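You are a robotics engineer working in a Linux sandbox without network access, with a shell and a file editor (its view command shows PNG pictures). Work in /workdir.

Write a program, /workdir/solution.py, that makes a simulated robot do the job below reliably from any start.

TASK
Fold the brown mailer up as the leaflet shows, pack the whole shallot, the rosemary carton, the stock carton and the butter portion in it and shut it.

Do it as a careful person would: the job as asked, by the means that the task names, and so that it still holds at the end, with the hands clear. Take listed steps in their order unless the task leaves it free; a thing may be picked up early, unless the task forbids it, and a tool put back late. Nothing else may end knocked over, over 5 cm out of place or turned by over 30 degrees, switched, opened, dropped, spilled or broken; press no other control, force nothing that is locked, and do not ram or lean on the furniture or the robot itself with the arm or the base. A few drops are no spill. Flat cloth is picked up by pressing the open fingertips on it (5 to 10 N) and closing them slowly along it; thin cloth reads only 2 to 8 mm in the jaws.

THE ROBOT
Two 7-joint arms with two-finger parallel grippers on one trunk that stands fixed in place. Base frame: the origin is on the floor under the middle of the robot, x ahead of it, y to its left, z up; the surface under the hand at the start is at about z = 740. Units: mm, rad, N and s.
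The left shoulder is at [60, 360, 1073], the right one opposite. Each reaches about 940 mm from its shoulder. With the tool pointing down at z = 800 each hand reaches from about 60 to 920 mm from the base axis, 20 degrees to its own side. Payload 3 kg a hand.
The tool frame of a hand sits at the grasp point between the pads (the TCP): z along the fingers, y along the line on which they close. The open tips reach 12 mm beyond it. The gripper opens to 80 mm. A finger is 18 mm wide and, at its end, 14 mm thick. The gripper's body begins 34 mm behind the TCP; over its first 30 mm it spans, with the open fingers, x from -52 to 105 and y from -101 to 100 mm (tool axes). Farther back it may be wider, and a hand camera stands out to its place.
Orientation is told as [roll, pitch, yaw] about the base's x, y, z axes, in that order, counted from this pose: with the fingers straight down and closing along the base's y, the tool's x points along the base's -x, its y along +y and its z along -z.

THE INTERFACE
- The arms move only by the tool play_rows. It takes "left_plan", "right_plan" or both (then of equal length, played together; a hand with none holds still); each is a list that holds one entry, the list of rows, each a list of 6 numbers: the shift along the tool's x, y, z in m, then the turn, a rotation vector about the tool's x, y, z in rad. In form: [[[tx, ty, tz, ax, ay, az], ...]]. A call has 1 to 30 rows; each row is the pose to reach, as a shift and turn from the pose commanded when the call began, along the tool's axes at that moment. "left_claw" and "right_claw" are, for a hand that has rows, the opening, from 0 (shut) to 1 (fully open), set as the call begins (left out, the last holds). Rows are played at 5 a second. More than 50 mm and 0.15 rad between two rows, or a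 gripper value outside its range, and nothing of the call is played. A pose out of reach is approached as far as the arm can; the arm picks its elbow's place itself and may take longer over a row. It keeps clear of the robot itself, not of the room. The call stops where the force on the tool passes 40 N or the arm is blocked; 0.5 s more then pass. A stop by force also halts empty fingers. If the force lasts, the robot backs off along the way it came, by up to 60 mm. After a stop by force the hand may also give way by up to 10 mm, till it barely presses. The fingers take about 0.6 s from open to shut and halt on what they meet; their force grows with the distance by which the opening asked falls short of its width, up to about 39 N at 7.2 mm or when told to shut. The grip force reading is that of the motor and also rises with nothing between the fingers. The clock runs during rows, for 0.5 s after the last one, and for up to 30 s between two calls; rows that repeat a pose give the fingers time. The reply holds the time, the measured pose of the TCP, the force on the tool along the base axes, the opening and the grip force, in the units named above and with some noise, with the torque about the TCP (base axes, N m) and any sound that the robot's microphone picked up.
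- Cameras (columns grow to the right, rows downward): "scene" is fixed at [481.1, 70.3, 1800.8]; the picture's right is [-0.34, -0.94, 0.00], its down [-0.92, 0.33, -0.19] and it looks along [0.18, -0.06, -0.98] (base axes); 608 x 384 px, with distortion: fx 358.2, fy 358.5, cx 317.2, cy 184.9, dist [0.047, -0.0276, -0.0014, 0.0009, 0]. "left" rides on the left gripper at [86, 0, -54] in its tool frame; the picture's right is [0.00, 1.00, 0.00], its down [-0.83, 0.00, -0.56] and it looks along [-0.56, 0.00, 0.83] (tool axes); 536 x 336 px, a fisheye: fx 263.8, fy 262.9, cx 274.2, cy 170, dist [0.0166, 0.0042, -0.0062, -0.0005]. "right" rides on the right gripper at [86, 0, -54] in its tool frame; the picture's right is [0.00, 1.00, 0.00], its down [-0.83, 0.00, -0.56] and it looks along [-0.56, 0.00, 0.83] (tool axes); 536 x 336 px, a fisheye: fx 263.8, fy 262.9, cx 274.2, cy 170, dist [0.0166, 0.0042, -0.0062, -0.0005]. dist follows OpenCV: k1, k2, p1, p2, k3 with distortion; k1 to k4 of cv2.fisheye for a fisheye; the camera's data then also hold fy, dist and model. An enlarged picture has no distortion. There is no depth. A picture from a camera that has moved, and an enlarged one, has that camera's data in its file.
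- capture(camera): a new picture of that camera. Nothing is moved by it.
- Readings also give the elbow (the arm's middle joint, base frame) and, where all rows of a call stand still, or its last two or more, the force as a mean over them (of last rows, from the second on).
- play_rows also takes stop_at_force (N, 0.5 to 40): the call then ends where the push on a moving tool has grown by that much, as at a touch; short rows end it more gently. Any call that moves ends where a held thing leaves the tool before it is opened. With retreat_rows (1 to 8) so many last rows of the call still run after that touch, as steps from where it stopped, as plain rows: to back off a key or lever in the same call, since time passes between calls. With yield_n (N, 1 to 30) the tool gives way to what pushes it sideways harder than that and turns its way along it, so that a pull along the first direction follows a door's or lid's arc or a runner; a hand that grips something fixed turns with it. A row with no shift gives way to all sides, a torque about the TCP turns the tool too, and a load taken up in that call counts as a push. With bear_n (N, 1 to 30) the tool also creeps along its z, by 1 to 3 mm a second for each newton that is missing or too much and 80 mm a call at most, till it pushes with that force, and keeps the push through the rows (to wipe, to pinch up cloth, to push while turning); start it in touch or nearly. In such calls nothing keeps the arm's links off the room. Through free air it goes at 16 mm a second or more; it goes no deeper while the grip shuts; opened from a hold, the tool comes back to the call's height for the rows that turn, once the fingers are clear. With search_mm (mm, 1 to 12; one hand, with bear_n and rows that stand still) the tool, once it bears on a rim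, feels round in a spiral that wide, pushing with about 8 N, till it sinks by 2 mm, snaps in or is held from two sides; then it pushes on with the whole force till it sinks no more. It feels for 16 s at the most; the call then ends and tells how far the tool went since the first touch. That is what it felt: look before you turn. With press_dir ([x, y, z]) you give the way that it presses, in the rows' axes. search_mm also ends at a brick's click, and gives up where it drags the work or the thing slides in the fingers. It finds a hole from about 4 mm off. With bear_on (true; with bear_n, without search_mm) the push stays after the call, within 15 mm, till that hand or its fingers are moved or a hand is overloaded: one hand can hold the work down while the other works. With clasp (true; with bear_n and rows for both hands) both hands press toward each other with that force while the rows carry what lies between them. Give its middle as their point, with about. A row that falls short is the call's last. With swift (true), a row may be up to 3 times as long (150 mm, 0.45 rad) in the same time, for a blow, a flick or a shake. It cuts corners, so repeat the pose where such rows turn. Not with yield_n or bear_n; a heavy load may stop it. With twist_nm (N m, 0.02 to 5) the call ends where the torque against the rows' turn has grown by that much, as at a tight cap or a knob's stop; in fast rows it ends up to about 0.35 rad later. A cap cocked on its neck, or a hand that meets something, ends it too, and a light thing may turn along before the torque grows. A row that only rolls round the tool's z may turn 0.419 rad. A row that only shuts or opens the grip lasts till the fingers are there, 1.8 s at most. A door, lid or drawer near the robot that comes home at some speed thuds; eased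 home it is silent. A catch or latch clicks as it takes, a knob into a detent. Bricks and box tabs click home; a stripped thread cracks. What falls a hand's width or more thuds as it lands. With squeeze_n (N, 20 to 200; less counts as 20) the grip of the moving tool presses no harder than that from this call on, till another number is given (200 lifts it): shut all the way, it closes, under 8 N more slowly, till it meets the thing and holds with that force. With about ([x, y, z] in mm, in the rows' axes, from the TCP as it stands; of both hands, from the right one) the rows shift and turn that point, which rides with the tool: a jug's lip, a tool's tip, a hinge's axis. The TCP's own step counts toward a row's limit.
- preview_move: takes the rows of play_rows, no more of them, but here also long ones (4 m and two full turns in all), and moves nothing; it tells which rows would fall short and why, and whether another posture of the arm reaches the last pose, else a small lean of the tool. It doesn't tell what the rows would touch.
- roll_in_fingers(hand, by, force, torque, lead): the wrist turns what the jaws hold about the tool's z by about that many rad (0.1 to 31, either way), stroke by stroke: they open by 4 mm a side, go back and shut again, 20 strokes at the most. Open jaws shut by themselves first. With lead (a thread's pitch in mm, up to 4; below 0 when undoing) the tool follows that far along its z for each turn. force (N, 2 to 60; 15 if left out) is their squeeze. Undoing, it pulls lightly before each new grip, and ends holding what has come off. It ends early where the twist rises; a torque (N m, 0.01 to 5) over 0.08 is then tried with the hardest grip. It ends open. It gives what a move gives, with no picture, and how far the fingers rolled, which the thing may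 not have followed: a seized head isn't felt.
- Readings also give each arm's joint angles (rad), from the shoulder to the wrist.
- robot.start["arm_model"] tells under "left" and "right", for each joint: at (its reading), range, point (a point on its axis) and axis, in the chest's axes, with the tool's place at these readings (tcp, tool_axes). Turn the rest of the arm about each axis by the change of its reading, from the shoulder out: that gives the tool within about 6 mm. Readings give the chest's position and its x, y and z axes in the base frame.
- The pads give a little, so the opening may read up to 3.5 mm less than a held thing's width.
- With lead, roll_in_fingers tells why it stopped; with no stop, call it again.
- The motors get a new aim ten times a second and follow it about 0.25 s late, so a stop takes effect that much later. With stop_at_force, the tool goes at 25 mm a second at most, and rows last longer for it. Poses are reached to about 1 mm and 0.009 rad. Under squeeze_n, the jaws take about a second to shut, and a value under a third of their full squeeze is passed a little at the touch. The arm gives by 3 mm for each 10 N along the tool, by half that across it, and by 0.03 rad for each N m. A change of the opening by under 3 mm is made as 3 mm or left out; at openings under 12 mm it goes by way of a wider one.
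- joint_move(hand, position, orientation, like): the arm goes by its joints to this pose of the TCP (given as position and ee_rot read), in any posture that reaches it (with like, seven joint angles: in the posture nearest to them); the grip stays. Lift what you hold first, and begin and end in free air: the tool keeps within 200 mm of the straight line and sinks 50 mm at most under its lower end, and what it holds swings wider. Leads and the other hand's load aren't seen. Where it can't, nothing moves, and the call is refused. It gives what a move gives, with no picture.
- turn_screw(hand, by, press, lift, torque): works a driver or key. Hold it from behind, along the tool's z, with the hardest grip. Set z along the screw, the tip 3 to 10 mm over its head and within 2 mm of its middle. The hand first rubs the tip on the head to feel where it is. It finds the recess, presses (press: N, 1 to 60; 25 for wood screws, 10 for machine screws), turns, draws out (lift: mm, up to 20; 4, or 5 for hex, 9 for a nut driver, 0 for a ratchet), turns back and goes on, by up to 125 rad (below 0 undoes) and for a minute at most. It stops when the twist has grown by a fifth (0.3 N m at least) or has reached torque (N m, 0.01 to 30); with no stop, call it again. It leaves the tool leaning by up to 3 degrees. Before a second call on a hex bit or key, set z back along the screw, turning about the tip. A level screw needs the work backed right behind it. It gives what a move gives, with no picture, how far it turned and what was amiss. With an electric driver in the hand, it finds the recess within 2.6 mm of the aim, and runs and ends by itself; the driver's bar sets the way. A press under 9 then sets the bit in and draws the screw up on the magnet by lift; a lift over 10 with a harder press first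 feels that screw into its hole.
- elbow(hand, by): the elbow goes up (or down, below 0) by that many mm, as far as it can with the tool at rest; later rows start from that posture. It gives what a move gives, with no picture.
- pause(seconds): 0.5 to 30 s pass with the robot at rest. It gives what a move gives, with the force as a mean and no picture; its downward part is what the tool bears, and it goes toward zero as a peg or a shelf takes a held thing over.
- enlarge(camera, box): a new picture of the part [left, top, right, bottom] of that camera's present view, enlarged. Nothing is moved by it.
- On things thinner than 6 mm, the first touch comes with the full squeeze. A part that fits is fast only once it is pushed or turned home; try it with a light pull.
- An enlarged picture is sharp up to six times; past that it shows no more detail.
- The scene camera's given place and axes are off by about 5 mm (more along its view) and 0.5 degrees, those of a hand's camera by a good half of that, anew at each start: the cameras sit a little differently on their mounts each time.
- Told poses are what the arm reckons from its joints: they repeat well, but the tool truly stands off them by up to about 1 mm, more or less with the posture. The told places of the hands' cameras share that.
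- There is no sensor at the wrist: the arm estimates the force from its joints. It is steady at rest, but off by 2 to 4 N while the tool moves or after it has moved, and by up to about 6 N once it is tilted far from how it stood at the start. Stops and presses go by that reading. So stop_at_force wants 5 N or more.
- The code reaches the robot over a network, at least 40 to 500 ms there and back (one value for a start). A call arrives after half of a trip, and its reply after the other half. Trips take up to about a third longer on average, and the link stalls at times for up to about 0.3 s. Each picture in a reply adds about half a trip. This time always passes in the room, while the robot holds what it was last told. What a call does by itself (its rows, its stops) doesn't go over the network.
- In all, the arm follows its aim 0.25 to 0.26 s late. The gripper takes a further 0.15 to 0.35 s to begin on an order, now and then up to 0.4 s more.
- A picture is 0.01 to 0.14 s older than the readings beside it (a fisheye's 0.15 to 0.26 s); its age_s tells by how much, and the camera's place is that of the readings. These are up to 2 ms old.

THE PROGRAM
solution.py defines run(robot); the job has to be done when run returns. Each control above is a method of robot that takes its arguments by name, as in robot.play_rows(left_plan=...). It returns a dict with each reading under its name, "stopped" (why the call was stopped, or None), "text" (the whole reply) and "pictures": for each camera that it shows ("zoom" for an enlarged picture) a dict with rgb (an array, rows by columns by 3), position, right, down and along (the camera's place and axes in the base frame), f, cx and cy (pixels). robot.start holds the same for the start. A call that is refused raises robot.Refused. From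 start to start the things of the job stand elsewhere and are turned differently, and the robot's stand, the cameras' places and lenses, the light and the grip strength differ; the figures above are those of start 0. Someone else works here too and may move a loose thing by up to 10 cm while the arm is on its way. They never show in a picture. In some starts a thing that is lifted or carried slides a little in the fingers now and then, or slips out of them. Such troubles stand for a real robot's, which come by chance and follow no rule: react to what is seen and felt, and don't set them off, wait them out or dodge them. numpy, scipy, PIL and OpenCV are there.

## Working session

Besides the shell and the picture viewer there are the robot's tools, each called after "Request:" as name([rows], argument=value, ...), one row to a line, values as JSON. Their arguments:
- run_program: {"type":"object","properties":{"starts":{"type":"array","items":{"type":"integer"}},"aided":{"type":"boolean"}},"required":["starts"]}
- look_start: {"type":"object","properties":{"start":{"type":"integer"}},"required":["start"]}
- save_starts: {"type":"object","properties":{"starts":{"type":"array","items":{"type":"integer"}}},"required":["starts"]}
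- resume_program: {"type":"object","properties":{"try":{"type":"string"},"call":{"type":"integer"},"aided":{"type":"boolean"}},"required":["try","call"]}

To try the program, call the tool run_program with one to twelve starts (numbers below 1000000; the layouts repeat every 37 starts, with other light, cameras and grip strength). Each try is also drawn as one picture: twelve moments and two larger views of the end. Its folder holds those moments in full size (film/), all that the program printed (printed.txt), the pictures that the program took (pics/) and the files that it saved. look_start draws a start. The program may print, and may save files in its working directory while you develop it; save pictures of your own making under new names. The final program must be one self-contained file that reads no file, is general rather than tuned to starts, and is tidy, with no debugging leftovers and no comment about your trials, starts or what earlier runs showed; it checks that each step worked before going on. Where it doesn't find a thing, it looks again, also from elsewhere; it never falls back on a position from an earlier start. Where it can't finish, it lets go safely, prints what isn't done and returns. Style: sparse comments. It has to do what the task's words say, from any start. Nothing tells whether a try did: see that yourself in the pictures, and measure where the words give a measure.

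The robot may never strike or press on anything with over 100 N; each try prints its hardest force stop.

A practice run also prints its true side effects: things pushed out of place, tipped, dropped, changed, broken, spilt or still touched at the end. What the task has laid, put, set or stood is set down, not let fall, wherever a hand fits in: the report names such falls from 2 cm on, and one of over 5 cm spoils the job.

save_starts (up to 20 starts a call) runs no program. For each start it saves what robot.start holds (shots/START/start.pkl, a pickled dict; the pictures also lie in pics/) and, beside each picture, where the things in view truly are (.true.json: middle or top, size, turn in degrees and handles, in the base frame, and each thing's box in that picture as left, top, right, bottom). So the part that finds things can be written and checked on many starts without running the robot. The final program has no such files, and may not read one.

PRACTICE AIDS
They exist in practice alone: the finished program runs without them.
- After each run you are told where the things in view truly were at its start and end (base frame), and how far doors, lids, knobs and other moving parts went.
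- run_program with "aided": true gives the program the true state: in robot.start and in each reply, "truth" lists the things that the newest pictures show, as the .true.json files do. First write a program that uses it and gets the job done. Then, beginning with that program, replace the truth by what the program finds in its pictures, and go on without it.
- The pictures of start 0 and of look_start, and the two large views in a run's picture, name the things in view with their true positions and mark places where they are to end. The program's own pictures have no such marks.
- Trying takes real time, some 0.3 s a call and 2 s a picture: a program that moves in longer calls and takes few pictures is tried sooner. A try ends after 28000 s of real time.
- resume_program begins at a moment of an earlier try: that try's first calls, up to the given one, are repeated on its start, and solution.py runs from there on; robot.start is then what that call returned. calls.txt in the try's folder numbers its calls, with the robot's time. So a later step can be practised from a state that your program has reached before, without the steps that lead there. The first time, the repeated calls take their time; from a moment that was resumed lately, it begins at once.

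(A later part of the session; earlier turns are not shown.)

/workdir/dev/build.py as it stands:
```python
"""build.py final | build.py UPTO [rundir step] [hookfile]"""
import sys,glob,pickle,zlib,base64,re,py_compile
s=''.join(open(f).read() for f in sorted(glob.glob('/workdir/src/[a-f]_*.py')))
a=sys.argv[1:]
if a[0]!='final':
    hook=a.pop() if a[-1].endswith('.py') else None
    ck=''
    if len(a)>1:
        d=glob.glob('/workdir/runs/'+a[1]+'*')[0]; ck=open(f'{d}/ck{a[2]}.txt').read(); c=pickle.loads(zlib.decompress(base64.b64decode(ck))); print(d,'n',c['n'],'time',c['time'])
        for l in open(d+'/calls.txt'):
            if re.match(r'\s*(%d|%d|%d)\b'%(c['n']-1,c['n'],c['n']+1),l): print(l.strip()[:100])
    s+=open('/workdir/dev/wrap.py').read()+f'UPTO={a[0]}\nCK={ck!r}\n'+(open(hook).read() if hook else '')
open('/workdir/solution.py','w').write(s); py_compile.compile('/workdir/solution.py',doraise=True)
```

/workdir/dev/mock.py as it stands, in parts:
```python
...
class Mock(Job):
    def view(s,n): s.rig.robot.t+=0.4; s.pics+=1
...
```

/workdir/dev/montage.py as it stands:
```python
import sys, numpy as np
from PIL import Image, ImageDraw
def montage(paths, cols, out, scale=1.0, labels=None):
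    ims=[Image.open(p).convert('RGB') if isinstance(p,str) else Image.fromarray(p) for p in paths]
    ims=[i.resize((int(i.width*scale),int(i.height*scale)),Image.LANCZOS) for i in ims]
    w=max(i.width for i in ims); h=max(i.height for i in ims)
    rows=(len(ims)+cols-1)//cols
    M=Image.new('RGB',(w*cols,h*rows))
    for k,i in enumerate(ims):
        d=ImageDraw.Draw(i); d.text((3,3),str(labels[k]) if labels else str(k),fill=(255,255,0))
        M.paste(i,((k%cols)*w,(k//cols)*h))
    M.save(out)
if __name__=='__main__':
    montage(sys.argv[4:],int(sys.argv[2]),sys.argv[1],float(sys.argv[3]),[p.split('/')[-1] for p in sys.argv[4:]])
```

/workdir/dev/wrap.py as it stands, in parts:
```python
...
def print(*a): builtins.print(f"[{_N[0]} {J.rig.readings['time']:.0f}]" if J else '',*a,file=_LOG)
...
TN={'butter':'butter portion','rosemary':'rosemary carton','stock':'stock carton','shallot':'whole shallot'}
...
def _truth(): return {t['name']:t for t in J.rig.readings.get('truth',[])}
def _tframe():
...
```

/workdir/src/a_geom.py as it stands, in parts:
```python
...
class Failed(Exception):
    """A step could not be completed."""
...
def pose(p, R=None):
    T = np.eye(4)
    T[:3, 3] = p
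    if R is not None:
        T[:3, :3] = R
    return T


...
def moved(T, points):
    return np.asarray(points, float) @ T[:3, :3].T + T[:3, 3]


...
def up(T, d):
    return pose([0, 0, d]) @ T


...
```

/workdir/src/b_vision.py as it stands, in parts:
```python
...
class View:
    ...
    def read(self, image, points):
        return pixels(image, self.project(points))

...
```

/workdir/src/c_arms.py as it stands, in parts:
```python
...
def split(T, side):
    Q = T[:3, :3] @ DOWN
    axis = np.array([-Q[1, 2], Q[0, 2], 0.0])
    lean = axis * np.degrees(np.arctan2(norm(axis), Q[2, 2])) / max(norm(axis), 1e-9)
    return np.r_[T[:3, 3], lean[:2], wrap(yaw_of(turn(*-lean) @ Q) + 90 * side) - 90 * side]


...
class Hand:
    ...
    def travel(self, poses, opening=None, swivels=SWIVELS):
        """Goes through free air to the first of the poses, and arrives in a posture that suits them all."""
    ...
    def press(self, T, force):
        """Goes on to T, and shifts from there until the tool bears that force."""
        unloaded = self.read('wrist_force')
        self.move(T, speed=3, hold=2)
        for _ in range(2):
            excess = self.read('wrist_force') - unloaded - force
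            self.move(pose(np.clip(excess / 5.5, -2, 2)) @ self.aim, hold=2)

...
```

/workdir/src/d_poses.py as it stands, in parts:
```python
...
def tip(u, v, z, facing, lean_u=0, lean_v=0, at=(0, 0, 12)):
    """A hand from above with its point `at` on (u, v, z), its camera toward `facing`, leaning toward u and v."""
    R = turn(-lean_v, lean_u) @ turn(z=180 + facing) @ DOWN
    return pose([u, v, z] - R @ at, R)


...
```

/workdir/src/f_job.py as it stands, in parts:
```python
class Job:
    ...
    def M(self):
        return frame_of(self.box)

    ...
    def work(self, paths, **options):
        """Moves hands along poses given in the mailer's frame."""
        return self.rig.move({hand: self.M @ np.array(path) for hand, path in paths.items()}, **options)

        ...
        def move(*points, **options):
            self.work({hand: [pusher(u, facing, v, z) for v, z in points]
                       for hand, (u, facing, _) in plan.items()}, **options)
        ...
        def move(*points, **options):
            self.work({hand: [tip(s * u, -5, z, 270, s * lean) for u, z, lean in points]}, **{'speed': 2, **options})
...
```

View /workdir/runs/091_start60/film.png

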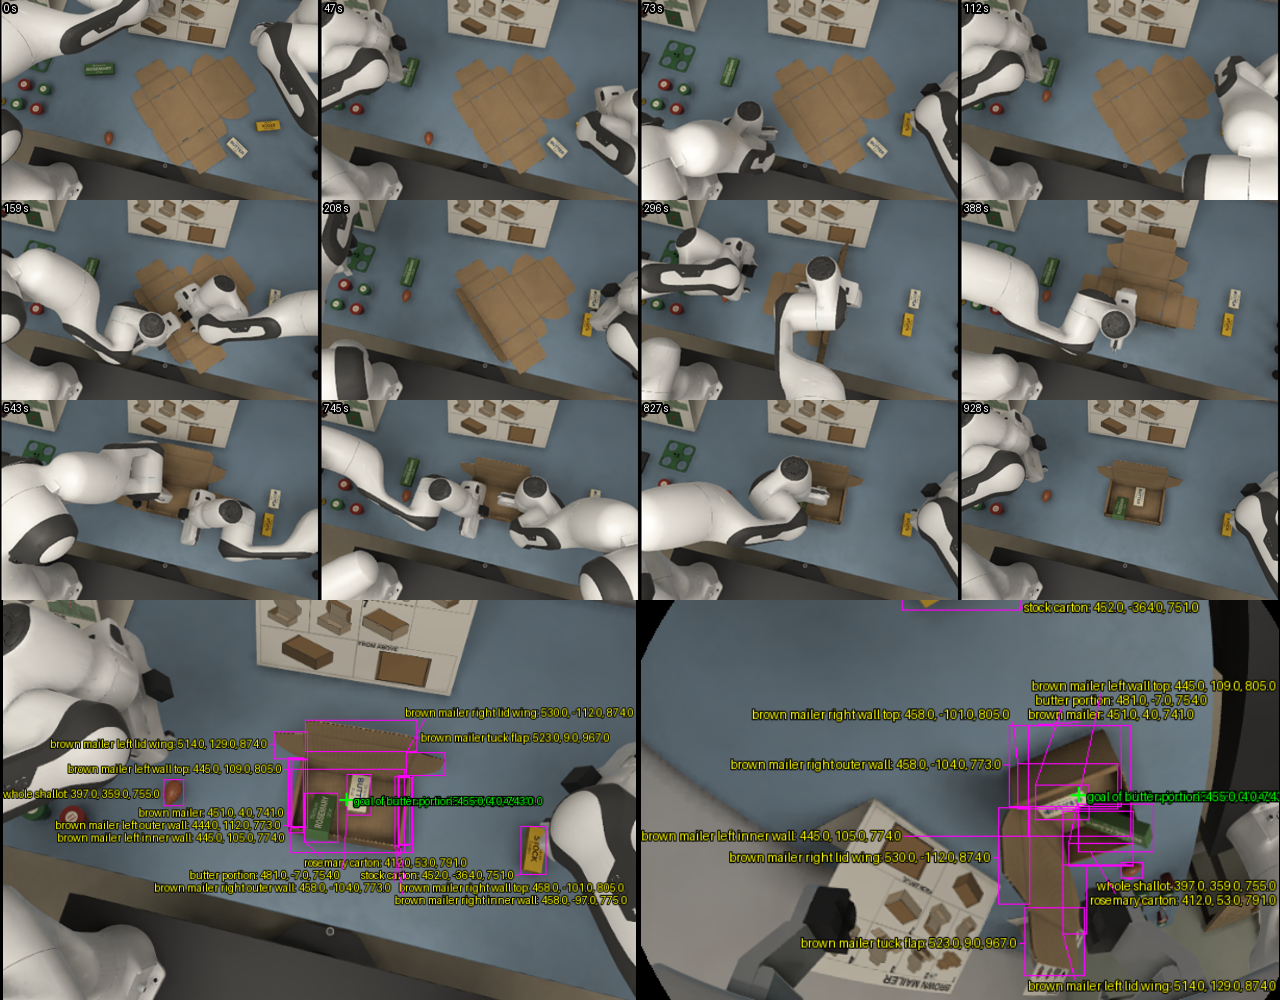

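```bash
cd /workdir; cat > dev/h_drag.py <<'EOF'
def hook(job):
    h=job.rig.right; job.rig.patience=9
    def pos(n):
        job.view('left'); job.view('right'); t=_truth().get(TN[n]); M=_tframe()
        return (moved(inv(job.M),t['centre']).round(1).tolist() if t else None, M is not None and (inv(job.M)@M)[:2,3].round(1).tolist())
    h.travel(job.M @ [tip(12,-20,290,270), tip(12,10,25,270)],0,(0,20))
    def trial(n,v,d,mode,N,opening=0,lean=0):
        p=pos(n)[0]; u=p[0]; v=p[1] if v is None else v
        at=(0,0,12)
        job.work({h: tip(u,v,60,270,lean)},opening=opening); job.work({h: tip(u,v,36,270,lean)},hold=1)
        job.work({h: tip(u,v,18,270,lean)}, speed=2, stop_at_force=5)
        try:
            if mode=='bear': h.move(pose(job.M[:3,0]*d) @ h.aim, speed=2, bear_n=N); h.aim=h.at()
            else:
                h.press(h.aim, np.array([0,0,N])); h.move(pose(job.M[:3,0]*d) @ h.aim, speed=2,hold=1)
        except Failed as e: print(e)
        F=h.read('wrist_force').round(0); z=h.at()[2,3]-752
        h.move(up(h.aim,60)); print(n,mode,N,opening,lean,'d',d,'F',F,'z%.1f'%z,p,'->',pos(n))
    job.work({h: tip(12,10,110,270)})
    trial('butter',11,14,'bear',4)
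    trial('butter',11,-14,'pos',5)
    trial('butter',11,14,'pos',12)
    trial('butter',11,-14,'pos',6,8)
    job.work({h: tip(0,-20,130,270)})
    job.work({h: tip(330,-20,130,270)})
    trial('stock',None,14,'bear',4)
    trial('stock',None,-14,'pos',6)
    trial('stock',None,14,'pos',12)
    raise Failed('end')
EOF
python3 dev/build.py 10 091_start60 10 dev/h_drag.py
```

```text
/workdir/runs/091_start60 n 386 time 789.0
385 786.1 s capture
386 789.0 s play_rows
387 791.4 s joint_move
```

Request:
resume_program(try="091_start60", call=386, aided=true)

```text
start 60: the program ran to its end; ended at 878 s after 86 calls; force stops 3, the hardest at 40 N; side effects: none; picture: runs/092_start60/film.png
truly, at the start (base frame, mm): brown mailer middle [419.0, -19.0, 742.0], turned -134.0 degrees; whole shallot middle [255.0, 222.0, 755.0], turned -165.0 degrees; brown mailer inside top [422.0, -21.0, 743.0], turned -134.0 degrees; rosemary carton middle [521.0, 341.0, 751.0], turned -73.0 degrees; stock carton middle [448.0, -366.0, 751.0], turned 109.0 degrees; butter portion middle [338.0, -264.0, 751.0], turned -122.0 degrees; leaflet middle [823.0, 68.0, 873.0], turned -87.0 degrees; brown mailer left inner wall middle [564.0, 133.0, 742.0], turned to -0.0 degrees (shut 90.0, open 0.0); brown mailer left wall top middle [540.0, 108.0, 742.0], turned to -0.0 degrees (shut 90.0, open 0.0); brown mailer tuck flap middle [633.0, -222.0, 742.0], turned to 0.0 degrees (shut 90.0, open 0.0); brown mailer left outer wall middle [516.0, 83.0, 742.0], turned to 0.0 degrees (shut 90.0, open 0.0); brown mailer right lid wing middle [482.0, -245.0, 742.0], turned to 0.0 degrees (shut 90.0, open 0.0); brown mailer lid middle [564.0, -156.0, 742.0], turned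 to -0.0 degrees (shut 90.0, open 0.0); brown mailer left back ear middle [585.0, 12.0, 742.0], turned to -0.0 degrees (shut 90.0, open 0.0); brown mailer left front ear middle [441.0, 148.0, 742.0], turned to -0.0 degrees (shut 90.0, open 0.0); brown mailer back wall middle [492.0, -88.0, 742.0], turned to 0.0 degrees (shut 90.0, open 0.0)
truly, at the end (base frame, mm): brown mailer middle [463.0, 2.0, 741.0], turned -88.0 degrees; whole shallot middle [397.0, 359.0, 755.0], turned 178.0 degrees; brown mailer inside top [467.0, 2.0, 743.0], turned -88.0 degrees; rosemary carton middle [501.0, 376.0, 751.0], turned 0.0 degrees; stock carton middle [451.0, -378.0, 751.0], turned 180.0 degrees; butter portion middle [494.0, -10.0, 754.0], turned -178.0 degrees; rosemary seedling middle [405.0, -570.0, 791.0], turned -90.0 degrees; purple basil seedling middle [500.0, -570.0, 791.0], turned -90.0 degrees; golden thyme seedling middle [310.0, -570.0, 791.0], turned -90.0 degrees; brown mailer left lid wing middle [531.0, 125.0, 874.0], turned to -0.4 degrees (shut 90.0, open 0.0); brown mailer right wall top middle [466.0, -103.0, 805.0], turned to 80.6 degrees (shut 90.0, open 0.0); brown mailer right outer wall middle [467.0, -106.0, 773.0], turned to 89.6 degrees (shut 90.0, open 0.0); brown mailer right lid wing middle [538.0, -117.0, 874.0], turned to 0.1 degrees (shut 90.0, open 0.0); brown mailer right inner wall middle [466.0, -99.0, 775.0], turned to 98.7 degrees (shut 90.0, open 0.0); planting cup middle [405.0, -670.0, 766.0], turned -90.0 degrees; planting cup middle [500.0, -670.0, 766.0], turned -90.0 degrees
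truly, parts that move: brown mailer left inner wall turns from 90 (shut) to 0 (open) degrees: -0 at the start, -0 to 111.2 on the way, 98 at the end; brown mailer left wall top turns from 90 (shut) to 0 (open) degrees: -0 at the start, -0 to 98.2 on the way, 81.2 at the end; brown mailer tuck flap turns from 90 (shut) to 0 (open) degrees: 0 at the start, -0.1 to 0 on the way, -0 at the end; brown mailer left outer wall turns from 90 (shut) to 0 (open) degrees: 0 at the start, -1.8 to 93.5 on the way, 89.6 at the end; brown mailer right lid wing turns from 90 (shut) to 0 (open) degrees: 0 at the start, 0 to 0.1 on the way, 0.1 at the end; brown mailer lid turns from 90 (shut) to 0 (open) degrees: -0 at the start, -1 to 1.7 on the way, -0.3 at the end; brown mailer left back ear turns from 90 (shut) to 0 (open) degrees: -0 at the start, -0 to 139 on the way, 89.6 at the end; brown mailer left front ear turns from 90 (shut) to 0 (open) degrees: -0 at the start, -0 to 141.7 on the way, 89.6 at the end
```

```bash
cd /workdir; cut -c1-200 runs/092_start60/log.txt
```

```text
[399 804] butter bear 4 0 0 d 14 F [0. 2. 4.] z25.1 [12.4, 31.2, 14.0] -> ([15.5, 32.1, 14.0], [1.7, 2.5])
[411 815] butter pos 5 0 0 d -14 F [-1. -2.  3.] z25.1 [15.5, 32.1, 14.0] -> ([11.5, 33.2, 14.0], [-1.5, 3.6])
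[423 826] butter pos 12 0 0 d 14 F [-2.  3. 10.] z25.1 [11.5, 33.2, 14.0] -> ([14.5, 34.1, 14.0], [2.5, 4.5])
[432 837]   !  stops so far: 3, the hardest at 40 N / stopped in row 6 (right hand): the force on the tool passed its limit at 40 N (the readings are from after the 
[437 840] butter pos 6 8 0 d -14 F [ 0. -2.  6.] z25.2 [14.5, 34.1, 14.0] -> ([12.5, 35.2, 14.0], [-0.4, 5.0])
[448 853] stock bear 4 0 0 d 14 F [-1.  2.  4.] z22.3 [365.1, -17.9, 11.0] -> ([378.0, -18.3, 11.0], [-0.4, 4.6])
[460 865] stock pos 6 0 0 d -14 F [-1. -3.  6.] z22.2 [378.0, -18.3, 11.0] -> ([366.0, -19.0, 11.0], [-0.4, 4.6])
[472 878] stock pos 12 0 0 d 14 F [-3.  5.  8.] z22.0 [366.0, -19.0, 11.0] -> ([379.0, -19.4, 11.0], [-0.4, 4.6])
[472 878] Traceback (most recent call last):
  File "solution.py", line 2046, in run
    hook(job)
    ~~~~^^^^^
  File "solution.py", line 2086, in hook
    raise Failed('end')
<run_path>.Failed: end
```

```bash
cd /workdir/dev
cat > mg.py <<'EOF'
exec(open('/workdir/dev/vt.py').read())
import pickle,zlib,base64
o={}
for f in sorted(glob.glob('/workdir/runs/0[89]*_start*/ck1.txt')):
    c=pickle.loads(zlib.decompress(base64.b64decode(open(f).read()))); r=c['room']; i=int(f.split('start')[1].split('/')[0])%37
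    edge=r['xs'][r['bare'][:,np.abs(r['ys'])<300].any(1).argmax()]-12
    o[i]=(int(min(480,r['depth']-262)+5-69-edge),int(edge))
print(len(o),sorted(v[0] for v in o.values())); print(o)
EOF
python3 mg.py
```

```text
34 [34, 34, 34, 34, 34, 82, 82, 82, 82, 82, 82, 82, 82, 82, 130, 130, 130, 130, 130, 130, 130, 130, 130, 130, 130, 130, 130, 130, 136, 142, 166, 178, 184, 184]
{10: (178, 238), 15: (130, 286), 31: (130, 286), 4: (184, 232), 23: (166, 232), 30: (34, 382), 16: (142, 274), 17: (136, 280), 18: (130, 286), 25: (34, 382), 27: (82, 334), 28: (82, 334), 29: (82, 334), 19: (130, 286), 21: (130, 286), 22: (34, 382), 24: (82, 334), 1: (130, 286), 26: (130, 286), 3: (130, 286), 33: (130, 286), 34: (82, 334), 36: (184, 232), 0: (82, 334), 2: (130, 286), 5: (82, 334), 6: (34, 382), 7: (130, 286), 8: (130, 286), 9: (130, 286), 11: (82, 334), 12: (130, 286), 13: (82, 334), 20: (34, 382)}
```

```bash
cd /workdir; wc -l src/*.py; cat src/f_job.py
```

```text
  209 src/a_geom.py
  328 src/b_vision.py
  325 src/c_arms.py
  163 src/d_poses.py
  136 src/e_plan.py
  788 src/f_job.py
 1949 total


class Job:
    def __init__(self, robot):
        self.rig = Rig(robot)
        self.hands = self.rig.left, self.rig.right
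        self.cameras = {name: Camera(name) for name in ('scene', 'left', 'right')}
        self.scene = self.box = self.room = self.planner = None
        self.items, self.begun, self.locked, self.bending = {}, set(), [], []
        self.lead = self.rig.right
        self.swivels = 0, 20

    def steps(self):
        """Each step with its name."""
        yield 'find the mailer and the groceries', self.survey
        yield 'raise the front wall', self.raise_front
        yield 'raise the back wall', self.raise_back
        for first in (True, False):
            for ear in ('front ear', 'back ear'):
                yield f'fold in a {ear}', lambda ear=ear, first=first: self.fold_ear(ear, self.worker(first))
        for first in (False, True):
            yield 'roll and lock a side wall', lambda first=first: self.fold_side(self.worker(first))
        for name in PACKING:
            yield f'pack the {name}', lambda name=name: self.pack(name)
        yield 'crease the tuck flap', self.crease_flap
        yield 'fold in the lid wings', self.crease_wings
        yield 'shut the lid', self.shut

    def attempt(self, step, tries=5):
        for remaining in reversed(range(tries)):
            self.rig.patience = 3
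            try:
                return step()
            except (Failed, ValueError) as trouble:
                print(f'Trouble: {trouble}')
                self.rig.patience = 0
                self.withdraw()
                if not remaining:
                    raise
                if self.planner:
                    self.try_to(self.observe, *self.bending)

    @staticmethod
    def try_to(action, *arguments):
        try:
            action(*arguments)
        except (Failed, ValueError) as trouble:
            print(f'Trouble: {trouble}')
            return False
        return True

    @property
    def M(self):
        return frame_of(self.box)

    def angle(self, name):
        return self.box.get(name, 0.0)

    def work(self, paths, **options):
        """Moves hands along poses given in the mailer's frame."""
        return self.rig.move({hand: self.M @ np.array(path) for hand, path in paths.items()}, **options)

    def both(self, path_of, **options):
        """Moves both hands, each on its own side of the centred mailer."""
        self.work({hand: path_of(-hand.side) for hand in self.hands}, **options)

    def rest(self, hand, opening=80):
        hand.travel(above(470, 320 * hand.side, 280, -60 * hand.side, -18), opening, self.swivels)

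    def stand_aside(self, hand):
        hand.travel(above(340, 580 * hand.side, 310, -60 * hand.side, -20), 80, (0, 20))

    def withdraw(self):
        """Lets go of everything and brings the hands to rest."""
        self.rig.pause(0.5)
        for hand in self.hands:
            self.try_to(self.back_off, hand)
        for hand in sorted(self.hands, key=lambda hand: hand.side * hand.aim[1, 3]):
            self.try_to(self.rest, hand)

    def back_off(self, hand):
        if hand.holds in GOODS and hand.width() > 12:
            self.set_down(hand, self.items[hand.holds])
        hand.holds = None
        if hand.aim[2, 3] < TABLE + 250:
            hand.move(up(hand.aim, 6), speed=3)
            if 1 < hand.width() < 60:
                hand.grip(hand.width() + (8 if hand.width() > 25 else 20), squeeze_n=200)
            hand.move(back(hand.aim, 70 if hand.aim[2, 2] < -0.5 else 130), speed=15)
        hand.rise(310 if self.box and self.angle('back') else 200)

    # Looking

    def view(self, name):
        return View(self.cameras[name], self.rig.call('capture', camera=name)['pictures'][name])

    def zoom(self, points, margin):
        uv = self.scene.project(np.reshape(points, (-1, 3)))
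        size = np.array(self.scene.rgb.shape[1::-1])
        box = np.r_[np.clip(uv.min(0) - margin / 3, 0, size - 40), np.clip(uv.max(0) + margin / 3, 40, size)]
        reply = self.rig.call('enlarge', camera='scene', box=box.astype(int).tolist())
        return View(self.cameras['scene'], reply['pictures']['zoom'])

    def sweep(self, x, y, height, yaw, pitch):
        self.rig.move({hand: above(x, y * hand.side, height, yaw * hand.side, pitch) for hand in self.hands}, hold=1)
        return [self.view(hand.name) for hand in self.hands]

    def survey(self):
        views = self.sweep(430, 360, 320, 0, 25)
        self.scene = self.view('scene')
        views.append(self.scene)
        box = search(MAILER, {'x': 540, 'y': 0, 'yaw': 0}, views, 'card', 320, 10, range(0, 360, 6))
        close = self.zoom(MAILER.rim(box), 60)
        views += self.sweep(540, 260, 270, -90, 10) + self.sweep(640, 230, 260, -165, 0)
        box, _, share, count = fit(MAILER, box, {'x': 50, 'y': 50, 'yaw': 20}, views + [close],
                                   reaches=(30, 20, 12, 8, 5, 3, 2.5), calibrate=True)
        if share < 0.85 or count < 400:
            raise Failed('the mailer was not found')
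        self.box = box
        for name in GOODS:
            item = find_item(name, views)
            self.items[name] = item if item['score'] > SURE else self.find(name)
        self.room = Room(views, box, self.items.values())
        self.planner = Planner(self.hands, self.room)

    def find(self, name):
        """Looks for a grocery all over the table, from one place after another."""
        views = []
        for places in (((430, 360, 320, 0, 25), (620, 440, 320, -30, 10)), ((400, 480, 320, -70, 25),)):
            for place in places:
                views += self.sweep(*place) + [self.view('scene')]
            item = find_item(name, views)
            if item['score'] > SURE:
                break
        if item['score'] < POSSIBLE:
            raise Failed(f'the {name} was not found')
        return item

    def observe(self, *unsure):
        """Updates the mailer's place and creases; the unsure ones may stand anyhow. Tells how far it has moved."""
        views = [self.view(hand.name) for hand in self.hands]
        for wide in (False, True):
            box = dict(self.box)
            if wide:
                views.append(self.zoom(MAILER.rim(box), 130))
                box = search(MAILER, box, views, 'card', 140, 7, range(-60, 61, 4))
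            doubt = {'x': 15, 'y': 15, 'yaw': 6}
            if unsure:
                box = fit(MAILER, box, doubt, views)[0]
            for name in unsure:
                box[name] = scan(box, name, range(0, 79 if name in ('front', 'back') else 103, 6), views)
            fixed = [name for s in self.locked for name in locked_creases(s)]
            doubt.update({name: 5 for name in PANELS if name in unsure or box.get(name) and name not in fixed})
            box, spread, share, count = fit(MAILER, box, doubt, views)
            if share > 0.8 - 0.15 * wide and count > 60 and max(spread['x'], spread['y'], 3 * spread['yaw']) < 2:
                distance, angle = apart(self.M, frame_of(box))
                self.box = box
                return distance + 3 * angle
        raise Failed('the mailer is not seen clearly')

    def confirm(self, *unsure):
        if self.observe(*unsure) > 20:
            raise Failed('the mailer has moved')

    def check(self, name, expected, least):
        self.box[name] = expected
        self.observe(name)
        if self.angle(name) < least:
            raise Failed(f'the crease {name} stands at {self.angle(name):.0f} degrees')

    # The groceries

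    def relief(self, without):
        height = self.room.relief([item for name, item in self.items.items() if name != without])
        points = np.r_[MAILER.face(self.box), MAILER.rim(self.box)[1]]
        np.maximum.at(height, tuple(self.room.cells(points).T), points[:, 2] - TABLE)
        return height

    def grasp(self, name, *aims):
        return self.planner.grasp(self.items[name], self.relief(name), *aims)

    def pick(self, name, offset=0, onward=None):
        """Takes a grocery, looking again just before the fingers go down. Tells by which hand."""
        looked = None
        for _ in range(6):
            _, hand, T, opening = self.grasp(name, offset, onward)
            if hand is None or self.within(self.items[name]):
                self.items[name] = self.find(name)
                raise Failed(f'the {name} is out of reach')
            if looked and looked[0] is hand and max(apart(T, looked[1])) < 12:
                break
            if self.crosses(hand, T):
                self.stand_aside(hand.other)
            hand.travel(hand.arm.errand(T, onward(hand) if onward else []), opening)
            item = self.items[name]
            seen = find_item(name, [self.view(hand.name)], item['x'], item['y'], 170)
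            expected = item['score'] > SURE and np.hypot(seen['x'] - item['x'], seen['y'] - item['y']) < 20
            looked = seen['score'] > (POSSIBLE if expected else LIKELY) and (hand, T)
            self.items[name] = seen if looked else self.find(name)
        else:
            raise Failed(f'the {name} does not stay put')
        hand.move(hand.arm.aloft(T, 60), opening=opening)
        low = hand.arm.aloft(T, 0)
        low = up(low, max(0, TABLE + 2.5 - moved(low, fingers(opening))[:, 2].min()))
        if hand.move(low, speed=5, hold=1, stop_at_force=7):
            self.planner.foiled.append(low)
            raise Failed(f'the hand met something beside the {name}')
        hand.grip(0, 6, squeeze_n=20)
        if abs(hand.width() + 1 - self.items[name]['size'][1]) > 5:
            raise Failed(f'missed the {name}')
        hand.holds, hand.grasp = name, inv(frame_of(self.items[name])) @ T
        return hand

    @staticmethod
    def crosses(hand, T):
        return hand.side * (T[1, 3] - hand.other.aim[1, 3]) < 450

    def carry(self, hand, goal):
        """Carries the held grocery to a place over the goal, as low as what lies between allows."""
        relief = self.relief(hand.holds)
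        length, width, _ = self.items[hand.holds]['size']
        cloud = np.r_[BODY, fingers(width), block(-length / 2 - 20, length / 2 + 20, -width / 2, width / 2, 22, 36, 8)]
        for height in (45, 65, 85, 120, 160, 320):
            ends = hand.arm.aloft(hand.aim, height), up(goal, TABLE + height - goal[2, 3])
            if not any(self.room.clashes(relief, moved(T, cloud)) for T in direct(*ends, 16)):
                break
        hand.move(direct(*ends), speed=35)

    def set_down(self, hand, spot):
        T = self.planner.placing(hand, spot, self.relief(hand.holds))[1]
        if apart(hand.aim, T)[0] > 15:
            self.carry(hand, T)
        hand.move(T, speed=5, stop_at_force=7)
        self.items[hand.holds] = spot
        self.release(hand, 14)

    @staticmethod
    def release(hand, spare):
        hand.holds = None
        hand.grip(hand.width() + spare, 3, squeeze_n=200)
        hand.move(up(hand.aim, 95), hold=1)

    def clear_way(self, places):
        """Parks the groceries that lie where the mailer and the hands will pass."""
        needed = self.needed(places)
        while True:
            names = [name for name, item in self.items.items() if needed[self.room.draw([footprint(item)])].any()]
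            if not names:
                return
            self.attempt(lambda: self.park(min(names, key=lambda name: self.grasp(name)[0]), needed))

    def needed(self, places):
        outline = cv2.convexHull(np.concatenate([moved(M, EXTENT)[:, :2] for M in places]).astype(np.float32))
        return self.room.draw([outline[:, 0], rectangle(0, 1100, self.planner.y - 335, self.planner.y + 335),
                               rectangle(0, 335, -520, 520)])

    def park(self, name, needed):
        hand = self.pick(name)
        self.set_down(hand, self.planner.free_spot(self.items[name], hand, self.relief(name), needed, *self.aims(name)))
        self.rest(hand)

    def aims(self, name):
        """How far off its middle a grocery is held for packing, and the poses that a hand then has to pass."""
        offset, M = PACKING[name][3], self.M if self.locked else self.planner.centre()
        return offset, lambda hand: M @ [beside_box(hand.side), *[over_place(name, z, offset) for z in (105, 21)]]

    def pack(self, name):
        self.let_go()
        self.swivels = 0, 20
        self.centre()
        hand, spots = self.lead, {}
        if name in self.begun:
            spots = self.look_inside(hand)
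        if name not in spots and not self.within(self.items[name]):
            if name in self.begun:
                self.rest(hand)
            self.begun.add(name)
            hand = self.put_in(name)
            spots = self.look_inside(hand)
            if name not in spots:
                raise Failed(f'the {name} is not in the mailer')
        for _ in range(3):
            if any([self.nudge(hand, covered) for covered in spots.values()]):
                spots = self.look_inside(hand)
        self.rest(hand)
        del self.items[name]

    def within(self, item):
        return bool(self.locked) and (np.abs(moved(inv(self.M), [item['x'], item['y'], 0])[:2]) < (100, 69)).all()

    def put_in(self, name):
        u, v, _, offset, slide = PACKING[name]
        if self.grasp(name, *self.aims(name))[0] > self.grasp(name)[0] + 1:
            self.park(name, self.needed([self.M]))
        hand = self.pick(name, *self.aims(name))
        self.carry(hand, self.M @ beside_box(hand.side))
        self.work({hand: beside_box(hand.side)}, hold=1)
        seen = self.in_hand(hand)
        if abs(seen - offset) > 9:
            raise Failed(f'the {name} has slid in the fingers')

        def over(z, slid=False):
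            return over_place(name, z, max(seen, v - 13), slid)
        self.work({hand: [pose([0, -50 - v + slide, 0]) @ over(105), over(105)]}, hold=1)
        self.confirm()
        if self.work({hand: [over(92), over(72)]}, speed=5, stop_at_force=7):
            raise Failed(f'the {name} met a wall')
        self.work({hand: over(45)}, speed=15)
        low = 27 if name == 'shallot' else 21
        if not self.work({hand: over(low)}, speed=4, stop_at_force=7) and slide:
            self.work({hand: over(low, True)}, speed=4, hold=1)
        self.release(hand, 7)
        self.work({hand: [tip(u, -65, 115, 270), tip(u, -65, 290, 270)]})
        return hand

    def look_inside(self, hand):
        """The groceries seen in the mailer, each with the spots that it covers."""
        hand.travel(self.M @ [tip(0, 10, 290, 270), tip(0, -20, 25, 270)], 80, (0, 20))
        view = self.view(hand.name)
        cells = grid(range(-98, 99, 2), range(-66, 67, 2), [24])
        spots = {name: cells[view.read(view.solid(name), moved(self.M, cells)) > 0.5, :2] for name in self.begun}
        return {name: covered for name, covered in spots.items() if 4 * len(covered) > 0.2 * np.prod(GOODS[name][:2])}
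< truncated lines 331-485 >
            if self.angle('back') < 20:
                helper.travel(self.M @ [presser(0, 308, 120), presser(0, 308, 0)], 80, (0, 20))
                self.box['front'] = 55
                self.confirm()
                self.work({helper: presser(0, 308, 12)})
                self.work({helper: presser(0, 308, -4)}, speed=2, hold=1)
            swing((0, 55, 0), (10, 60, 2), (20, 65, 4), (45, 55, 4), (70, 28, 4), (87, 12, 7))
            if self.angle('back') < 20:
                self.work({helper: [presser(0, 310, 20), presser(0, 370, 140)]})
            self.stand_aside(helper)
            self.box['back'] = 30
            swing((87, 12, 7), (110, 15, 7), (125, 15, 7), (138, 15, 7))
            self.rig.pause(12)
            swing((138, 15, 7), (110, 15, 6), (85, 20, 3), (60, 30, 0), (30, 45, 0), (0, 70, 0))
        swing((0, 70, 0), (0, 100, 0), (0, 127, 0))
        self.rig.pause(12)
        swing((0, 127, 0), (0, 100, 0), (0, 75, 0))
        self.unpinch(hand, lambda angle: front_grip(s, angle), 75)
        self.check('back', 64, 50)

    # The side walls

    def worker(self, first):
        return self.lead.other if first else self.lead

    def centre(self):
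        """Turns and slides the mailer to the middle, with its front toward the robot."""
        goal, hand = self.planner.centre(), self.lead
        if self.near(goal, 22, 7):
            return
        s = -hand.side
        self.let_go()
        self.stand_aside(hand.other)
        hand.rise(320)
        places = direct(self.M, goal, 12)
        self.pinch(hand, lambda angle: front_grip(s, angle), dragging(s, places, 75), 320)
        rest = self.angle('front')
        self.drag(hand, s, places)
        self.unpinch(hand, lambda angle: front_grip(s, angle), rest)
        self.rest(hand.other)
        self.observe()
        if not self.near(goal, 22, 7):
            raise Failed('the mailer has not followed the hand')

    def hold(self, hand):
        """Has this hand hold the front wall upright and press the mailer onto the table."""
        self.swivels = SWIVELS
        self.centre()
        if not hand.holds:
            self.let_go()
            self.rest(hand.other)
            self.pinch(hand, lambda angle: front_hold(-hand.side, angle), [], swivels=[60])
            self.box['front'] = 90
            self.work({hand: front_hold(-hand.side, 90)}, speed=5, spin=4)
            self.work({hand: up(front_hold(-hand.side, 90), -7)}, speed=2, hold=1)
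            self.confirm()

    def let_go(self):
        for hand in self.hands:
            if hand.holds:
                self.work({hand: front_hold(-hand.side, 90)}, speed=4)
                self.unpinch(hand, lambda angle: front_hold(-hand.side, angle), 90 if self.locked else 76)
                self.rest(hand)

    def fold_ear(self, kind, hand):
        s = -hand.side
        ear = kind, s
        self.bending = [ear]
        self.hold(hand.other)
        wall = self.angle(PANELS[ear][0])

        def outward(angle, gap, u, z):
            return pose([s * u, 0, z]) @ behind_ear(ear, wall, angle, gap)
        path = [behind_ear(ear, wall, angle) for angle in np.linspace(0, 140 if kind == 'front ear' else 135, 19)]
        hand.travel(self.M @ [outward(0, 10, 110, 110), *path[::3]], 0)
        self.work({hand: outward(0, 10, 35, 8)})
        self.work({hand: outward(0, 10, 0, 0)}, speed=20)
        self.work({hand: path}, speed=8)
        self.rig.pause(10)
        self.work({hand: [behind_ear(ear, wall, angle) for angle in range(125, 59, -10)] + [outward(60, 0, 60, 50)]},
                  speed=15)
        self.rest(hand)
        self.check(ear, 82, 62)

    def fold_side(self, hand):
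        s, holder = -hand.side, hand.other
        outer, top, inner = [(part, s) for part in ('outer', 'top', 'inner')]
        if s in self.locked:
            return
        self.bending = [outer, top, inner]
        self.centre()
        if self.angle(outer) < 35 and self.angle(inner) < 25:
            self.raise_side(hand, s)
        if self.locked:
            self.hold(holder)
        else:
            self.press_ears(holder)
        if hand.aim[2, 3] > TABLE + 150:
            hand.travel(self.M @ [straddle(s, 230, 150, 18), roll(s, 63), roll(s, 135)], STRADDLE)
        if self.angle(inner) < 25:
            self.work({hand: side_arc(s, 52, 70, 90, 105, 116)}, speed=10, hold=1)
            path = [roll(s, angle) for angle in range(63, 136, 3)]
        else:
            path = [fold(outer, angle) @ roll(s, 130) for angle in np.linspace(max(self.angle(outer), 50) - 90, 0, 12)]
            self.work({hand: back(path[0], 60)})
        self.box.update({top: 50, inner: 50})
        self.work({hand: path}, speed=2, hold=1)
        self.lock_side(hand, s)
        if not holder.holds:
            self.work({holder: [on_wall(-s, 94, 10), on_wall(-s, 230, 60)]}, speed=25)
            self.rest(holder)
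        self.rest(hand)
        self.observe()

    def raise_side(self, hand, s):
        """Creases a side by swinging it up, and lets it spring back."""
        outer, top, inner = [(part, s) for part in ('outer', 'top', 'inner')]
        self.hold(hand.other)
        hand.travel(self.M @ [straddle(s, 262, 130, 8), straddle(s, 236, 14, 8), *side_arc(s, 25, 116), roll(s, 135)],
                    STRADDLE)
        chain = np.linalg.multi_dot([fold(part, self.angle(part)) for part in (outer, top, inner)])
        u, _, z = moved(chain, [s * 239, 0, 0])
        if z < 24:
            self.lift_side(hand, s)
        else:
            self.work({hand: [straddle(s, s * u + 20, z + 40, 8), straddle(s, s * u + 10, z - 11, 8),
                              straddle(s, s * u - 4, z - 9, 12)]}, speed=12)
        # The front wall leans out a little, or its ear would pin the side down.
        slant = front_hold(-s, 86.5 if self.locked else 80)
        self.work({hand.other: [slant, up(slant, -7)]}, speed=3, hold=1)
        self.box.update({outer: 47, top: 30})
        self.work({hand: side_arc(s, 25, 35, 50, 70, 90, 105, 116)}, speed=6, hold=6)
        self.work({hand.other: up(front_hold(-s, 90), -7)}, speed=3)
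        self.work({hand: side_arc(s, 105, 90, 70, 52)}, speed=15, hold=1)
        self.observe(outer, top)
        if self.angle(outer) < 35:
            raise Failed('the side has slipped off the finger')

    def lift_side(self, hand, s):
        """Lifts the box to get a finger to the side's edge."""
        def held(angle, z):
            return up(front_hold(-s, angle), z)
        if self.locked:
            lift = [held(90, 2), held(90, 23), held(89, 15), held(88, 7), held(86.5, 0)]
        else:
            lift = [held(75, 3), held(72, 42), held(74, 28), held(77, 14), held(80, 0)]
        self.work({hand.other: [held(90, 0)] + lift[:2]}, speed=10, hold=1)
        self.work({hand: [straddle(s, 262, 90, 8), straddle(s, 250, 14, 8)]}, opening=STRADDLE)
        self.work({hand: straddle(s, 236, 14, 8)}, speed=3, hold=1)
        self.work({hand: [straddle(s, *key) for key in ((234, 17, 10), (230, 22, 13), (223, 29, 18))],
                   hand.other: lift[2:]}, speed=4, spin=3, hold=1)

    def press_ears(self, hand):
        """Holds the front and the back wall upright at once, by a finger on each one's ear."""
        s = -hand.side
        self.let_go()
        hand.travel(self.M @ [on_wall(s, 220, 60), on_wall(s, 94, -10)], 80, (0, 20))
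        self.confirm()
        self.work({hand: [on_wall(s, 150, 14), on_wall(s, 94, 7)]})
        for z, opening in np.linspace((0, 80), (-9.5, 44), 7):
            self.work({hand: on_wall(s, 94, z)}, speed=2, opening=opening, hold=1)

    def lock_side(self, hand, s):
        """Squeezes the double wall together and presses it down until its tabs click."""
        def move(*points, **options):
            self.work({hand: [tip(s * u, -5, z, 270, s * lean) for u, z, lean in points]}, **{'speed': 2, **options})
        clicks = self.rig.clicks
        try:
            for u, z, opening in ((102, 33, 36), (102, 30, 26), (101, 27, 18)):
                move((u, z, 0), opening=opening, hold=2)
            for _ in range(4):
                # The tabs catch on the floor: rocking the wall frees them.
                move((99, 28, -7), spin=2.3, opening=22, hold=1)
                move((102, 28, -7), speed=1, opening=15, hold=1)
                move((104, 28, -7), speed=1, opening=0, hold=2)
                if hand.width() > 13:
                    move((102, 28, 2), (104, 29, 11), spin=1.15, hold=3)
                move((105, 27, 0), spin=2.3, hold=1)
                if hand.width() > 13:
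                    continue
                hand.grip(14, 2)
                move((105, 25, 0))
                hand.grip(6.5, 5)
                unloaded = hand.read('wrist_force')[2]
                for z in np.arange(21, 9, -1.5):
                    if self.rig.clicks < clicks + 2 and hand.read('wrist_force')[2] - unloaded < 24:
                        move((105, z, 0), hold=3)
                self.rig.pause(2 if self.rig.clicks > clicks + 1 else 8)
                move((105, 23, 0), speed=4)
                if self.rig.clicks > clicks:
                    break
            else:
                raise Failed('the tabs have not clicked')
        finally:
            if self.rig.clicks > clicks:
                self.locked.append(s)
                self.bending = []
                self.box.update(locked_creases(s))
        hand.grip(28, 3)
        move((105, 120, 0), speed=45)

    # The lid

    def lid(self):
        return lid_frame(self.angle('lid') + self.angle('back') - 89.5)

    def beside(self, hand, opening):
        hand.travel(self.M @ lid_frame(0) @ from_side(-hand.side, 260, 270, -10), opening, [15])

    def crease_flap(self):
        self.bending = ['flap']
        self.centre()
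        hand = self.lead.other
        s = -hand.side
        self.rest(hand.other)
        self.beside(hand, 32)
        self.confirm()
        lid, start = self.lid(), self.angle('flap')
        self.work({hand: lid @ back(flap_grip(s, start), 90)})
        self.work({hand: lid @ flap_grip(s, start)}, speed=20, hold=1)
        hand.grip(0, 5)
        if not 1.5 < hand.width() < 6:
            raise Failed('missed the tuck flap')
        self.work({hand: [lid @ flap_grip(s, angle, 2.5) for angle in np.linspace(start, 100, 17)]})
        self.rig.pause(3)
        self.work({hand: [lid @ flap_grip(s, angle, 1) for angle in np.linspace(95, 55, 7)]})
        self.work({hand: lid @ flap_grip(s, 55)}, opening=24, hold=3)
        self.work({hand: lid @ back(flap_grip(s, 55), 110)})
        self.beside(hand, 32)
        self.check('flap', 55, 40)

    def crease_wings(self):
        wings = self.bending = [('wing', s) for s in (-1, 1)]
        self.centre()
        for hand in self.hands:
            self.beside(hand, 32)
        self.confirm()
        lid = self.lid()
        start = {s: self.angle(('wing', s)) for s in (-1, 1)}
        if min(start.values()) < 40:
            self.open_wings(lid, {s: min(angle, 50) for s, angle in start.items()})
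        # Caged between the lid and a finger, the wings are bent far enough to stay square.
        self.both(lambda s: lid @ wing_cage(s, 150, 32, 11), opening=32, hold=2)
        self.both(lambda s: lid @ wing_cage(s, 56, 32, 11), speed=6, hold=1)
        self.both(lambda s: lid @ wing_cage(s, 56, 20, 1), opening=20, hold=4)
        self.rig.pause(6)
        for opening in (36, 56, 76):
            self.both(lambda s: lid @ wing_cage(s, 56, opening, 1), speed=5, opening=opening)
        self.both(lambda s: lid @ [wing_cage(s, 70, 76, 5), wing_cage(s, 230, 76, 5)], hold=1)
        self.box.update({wing: 94 for wing in wings})
        self.observe(*wings)
        if min(map(self.angle, wings)) < 82:
            raise Failed('a wing stands out')

    def open_wings(self, lid, start):
        """Bends the wings by their tips, then pushes them square with the palms."""
        self.both(lambda s: lid @ back(wing_grip(s, start[s]), 70), opening=32)
        self.both(lambda s: lid @ wing_grip(s, start[s]), speed=20, hold=1)
        self.both(lambda s: lid @ wing_grip(s, start[s]), opening=0, hold=4)
        if not all(1.5 < hand.width() < 6 for hand in self.hands):
            raise Failed('missed a wing')
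        loose = {s: max(25, angle) for s, angle in start.items()}
        self.both(lambda s: [lid @ wing_grip(s, angle) for angle in np.linspace(start[s], 50, 15)])
        self.rig.pause(2)
        self.both(lambda s: [lid @ wing_grip(s, angle) for angle in np.linspace(50, loose[s], 6)])
        self.both(lambda s: lid @ wing_grip(s, loose[s]), opening=80, hold=3)
        self.both(lambda s: lid @ wing_palm(s, loose[s], 12), speed=15, hold=1)
        self.both(lambda s: [lid @ wing_palm(s, angle, gap) for angle, gap in np.linspace((loose[s], 0), (90, -1), 12)],
                  speed=7, hold=1)
        self.both(lambda s: lid @ wing_palm(s, 90, 90), speed=20)

    def shut(self):
        self.bending = ['lid']
        self.centre()
        hand, helper = self.lead.other, self.lead
        s = -hand.side
        helper.travel(self.M @ [on_wall(-s, 220, 60), on_wall(-s, 104.5, 0)], 80, (0, 20))
        hand.rise(300)
        hand.travel(self.M @ [tip(s * 60, 30, 300, 90 - 90 * s), lid_frame(0) @ lid_cage(s, 55), on_lid(s, 80, 13)],
                    CAGE, (40, 60))
        self.confirm('lid')
        self.work({helper: [on_wall(-s, 150, 20), on_wall(-s, 104.5, 4)]})
        self.work({helper: on_wall(-s, 104.5, -5)}, speed=3, hold=1)
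        start, flap = self.angle('lid') + self.angle('back') - 89.5, self.angle('flap')
        if start < 68:
            cage = lid_frame(start) @ lid_cage(s, flap)
            self.work({hand: [up(back(cage, 20), 40), back(cage, 20), back(cage, 6)]}, speed=20, hold=1)
            self.work({hand: [lid_frame(start) @ lid_cage(s, angle) for angle in np.linspace(flap, 110, 9)]}, speed=3)
            self.work({hand: [lid_frame(angle) @ lid_cage(s, 111) for angle in np.linspace(start, 72.5, 30)]}, speed=6)
            self.work({hand: [on_lid(s, 73.9, 23), on_lid(s, 77.9, 13)]}, speed=2, spin=2.3, hold=1)
        else:
            self.work({hand: up(on_lid(s, start, 0), 15)})
        self.work({hand: on_lid(s, 84.5, 0)}, speed=3, hold=1)
        self.work({hand: on_lid(s, 91.7, 0)}, speed=2, hold=4)
        self.work({hand: up(on_lid(s, 90, 0), 130)}, speed=15)
        self.work({helper: [on_wall(-s, 104.5, 20), on_wall(-s, 230, 60)]}, speed=25)
        self.rest(hand)
        self.box['flap'] = 90
        self.check('lid', 89, 85)


def run(robot):
    job = Job(robot)
    todo = list(job.steps())
    while todo:
        if not job.try_to(job.attempt, todo[0][1]):
            print('Not done:', '; '.join(name for name, _ in todo))
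            return
        todo.pop(0)
    job.withdraw()
    print('The mailer is folded, packed and shut.')
```

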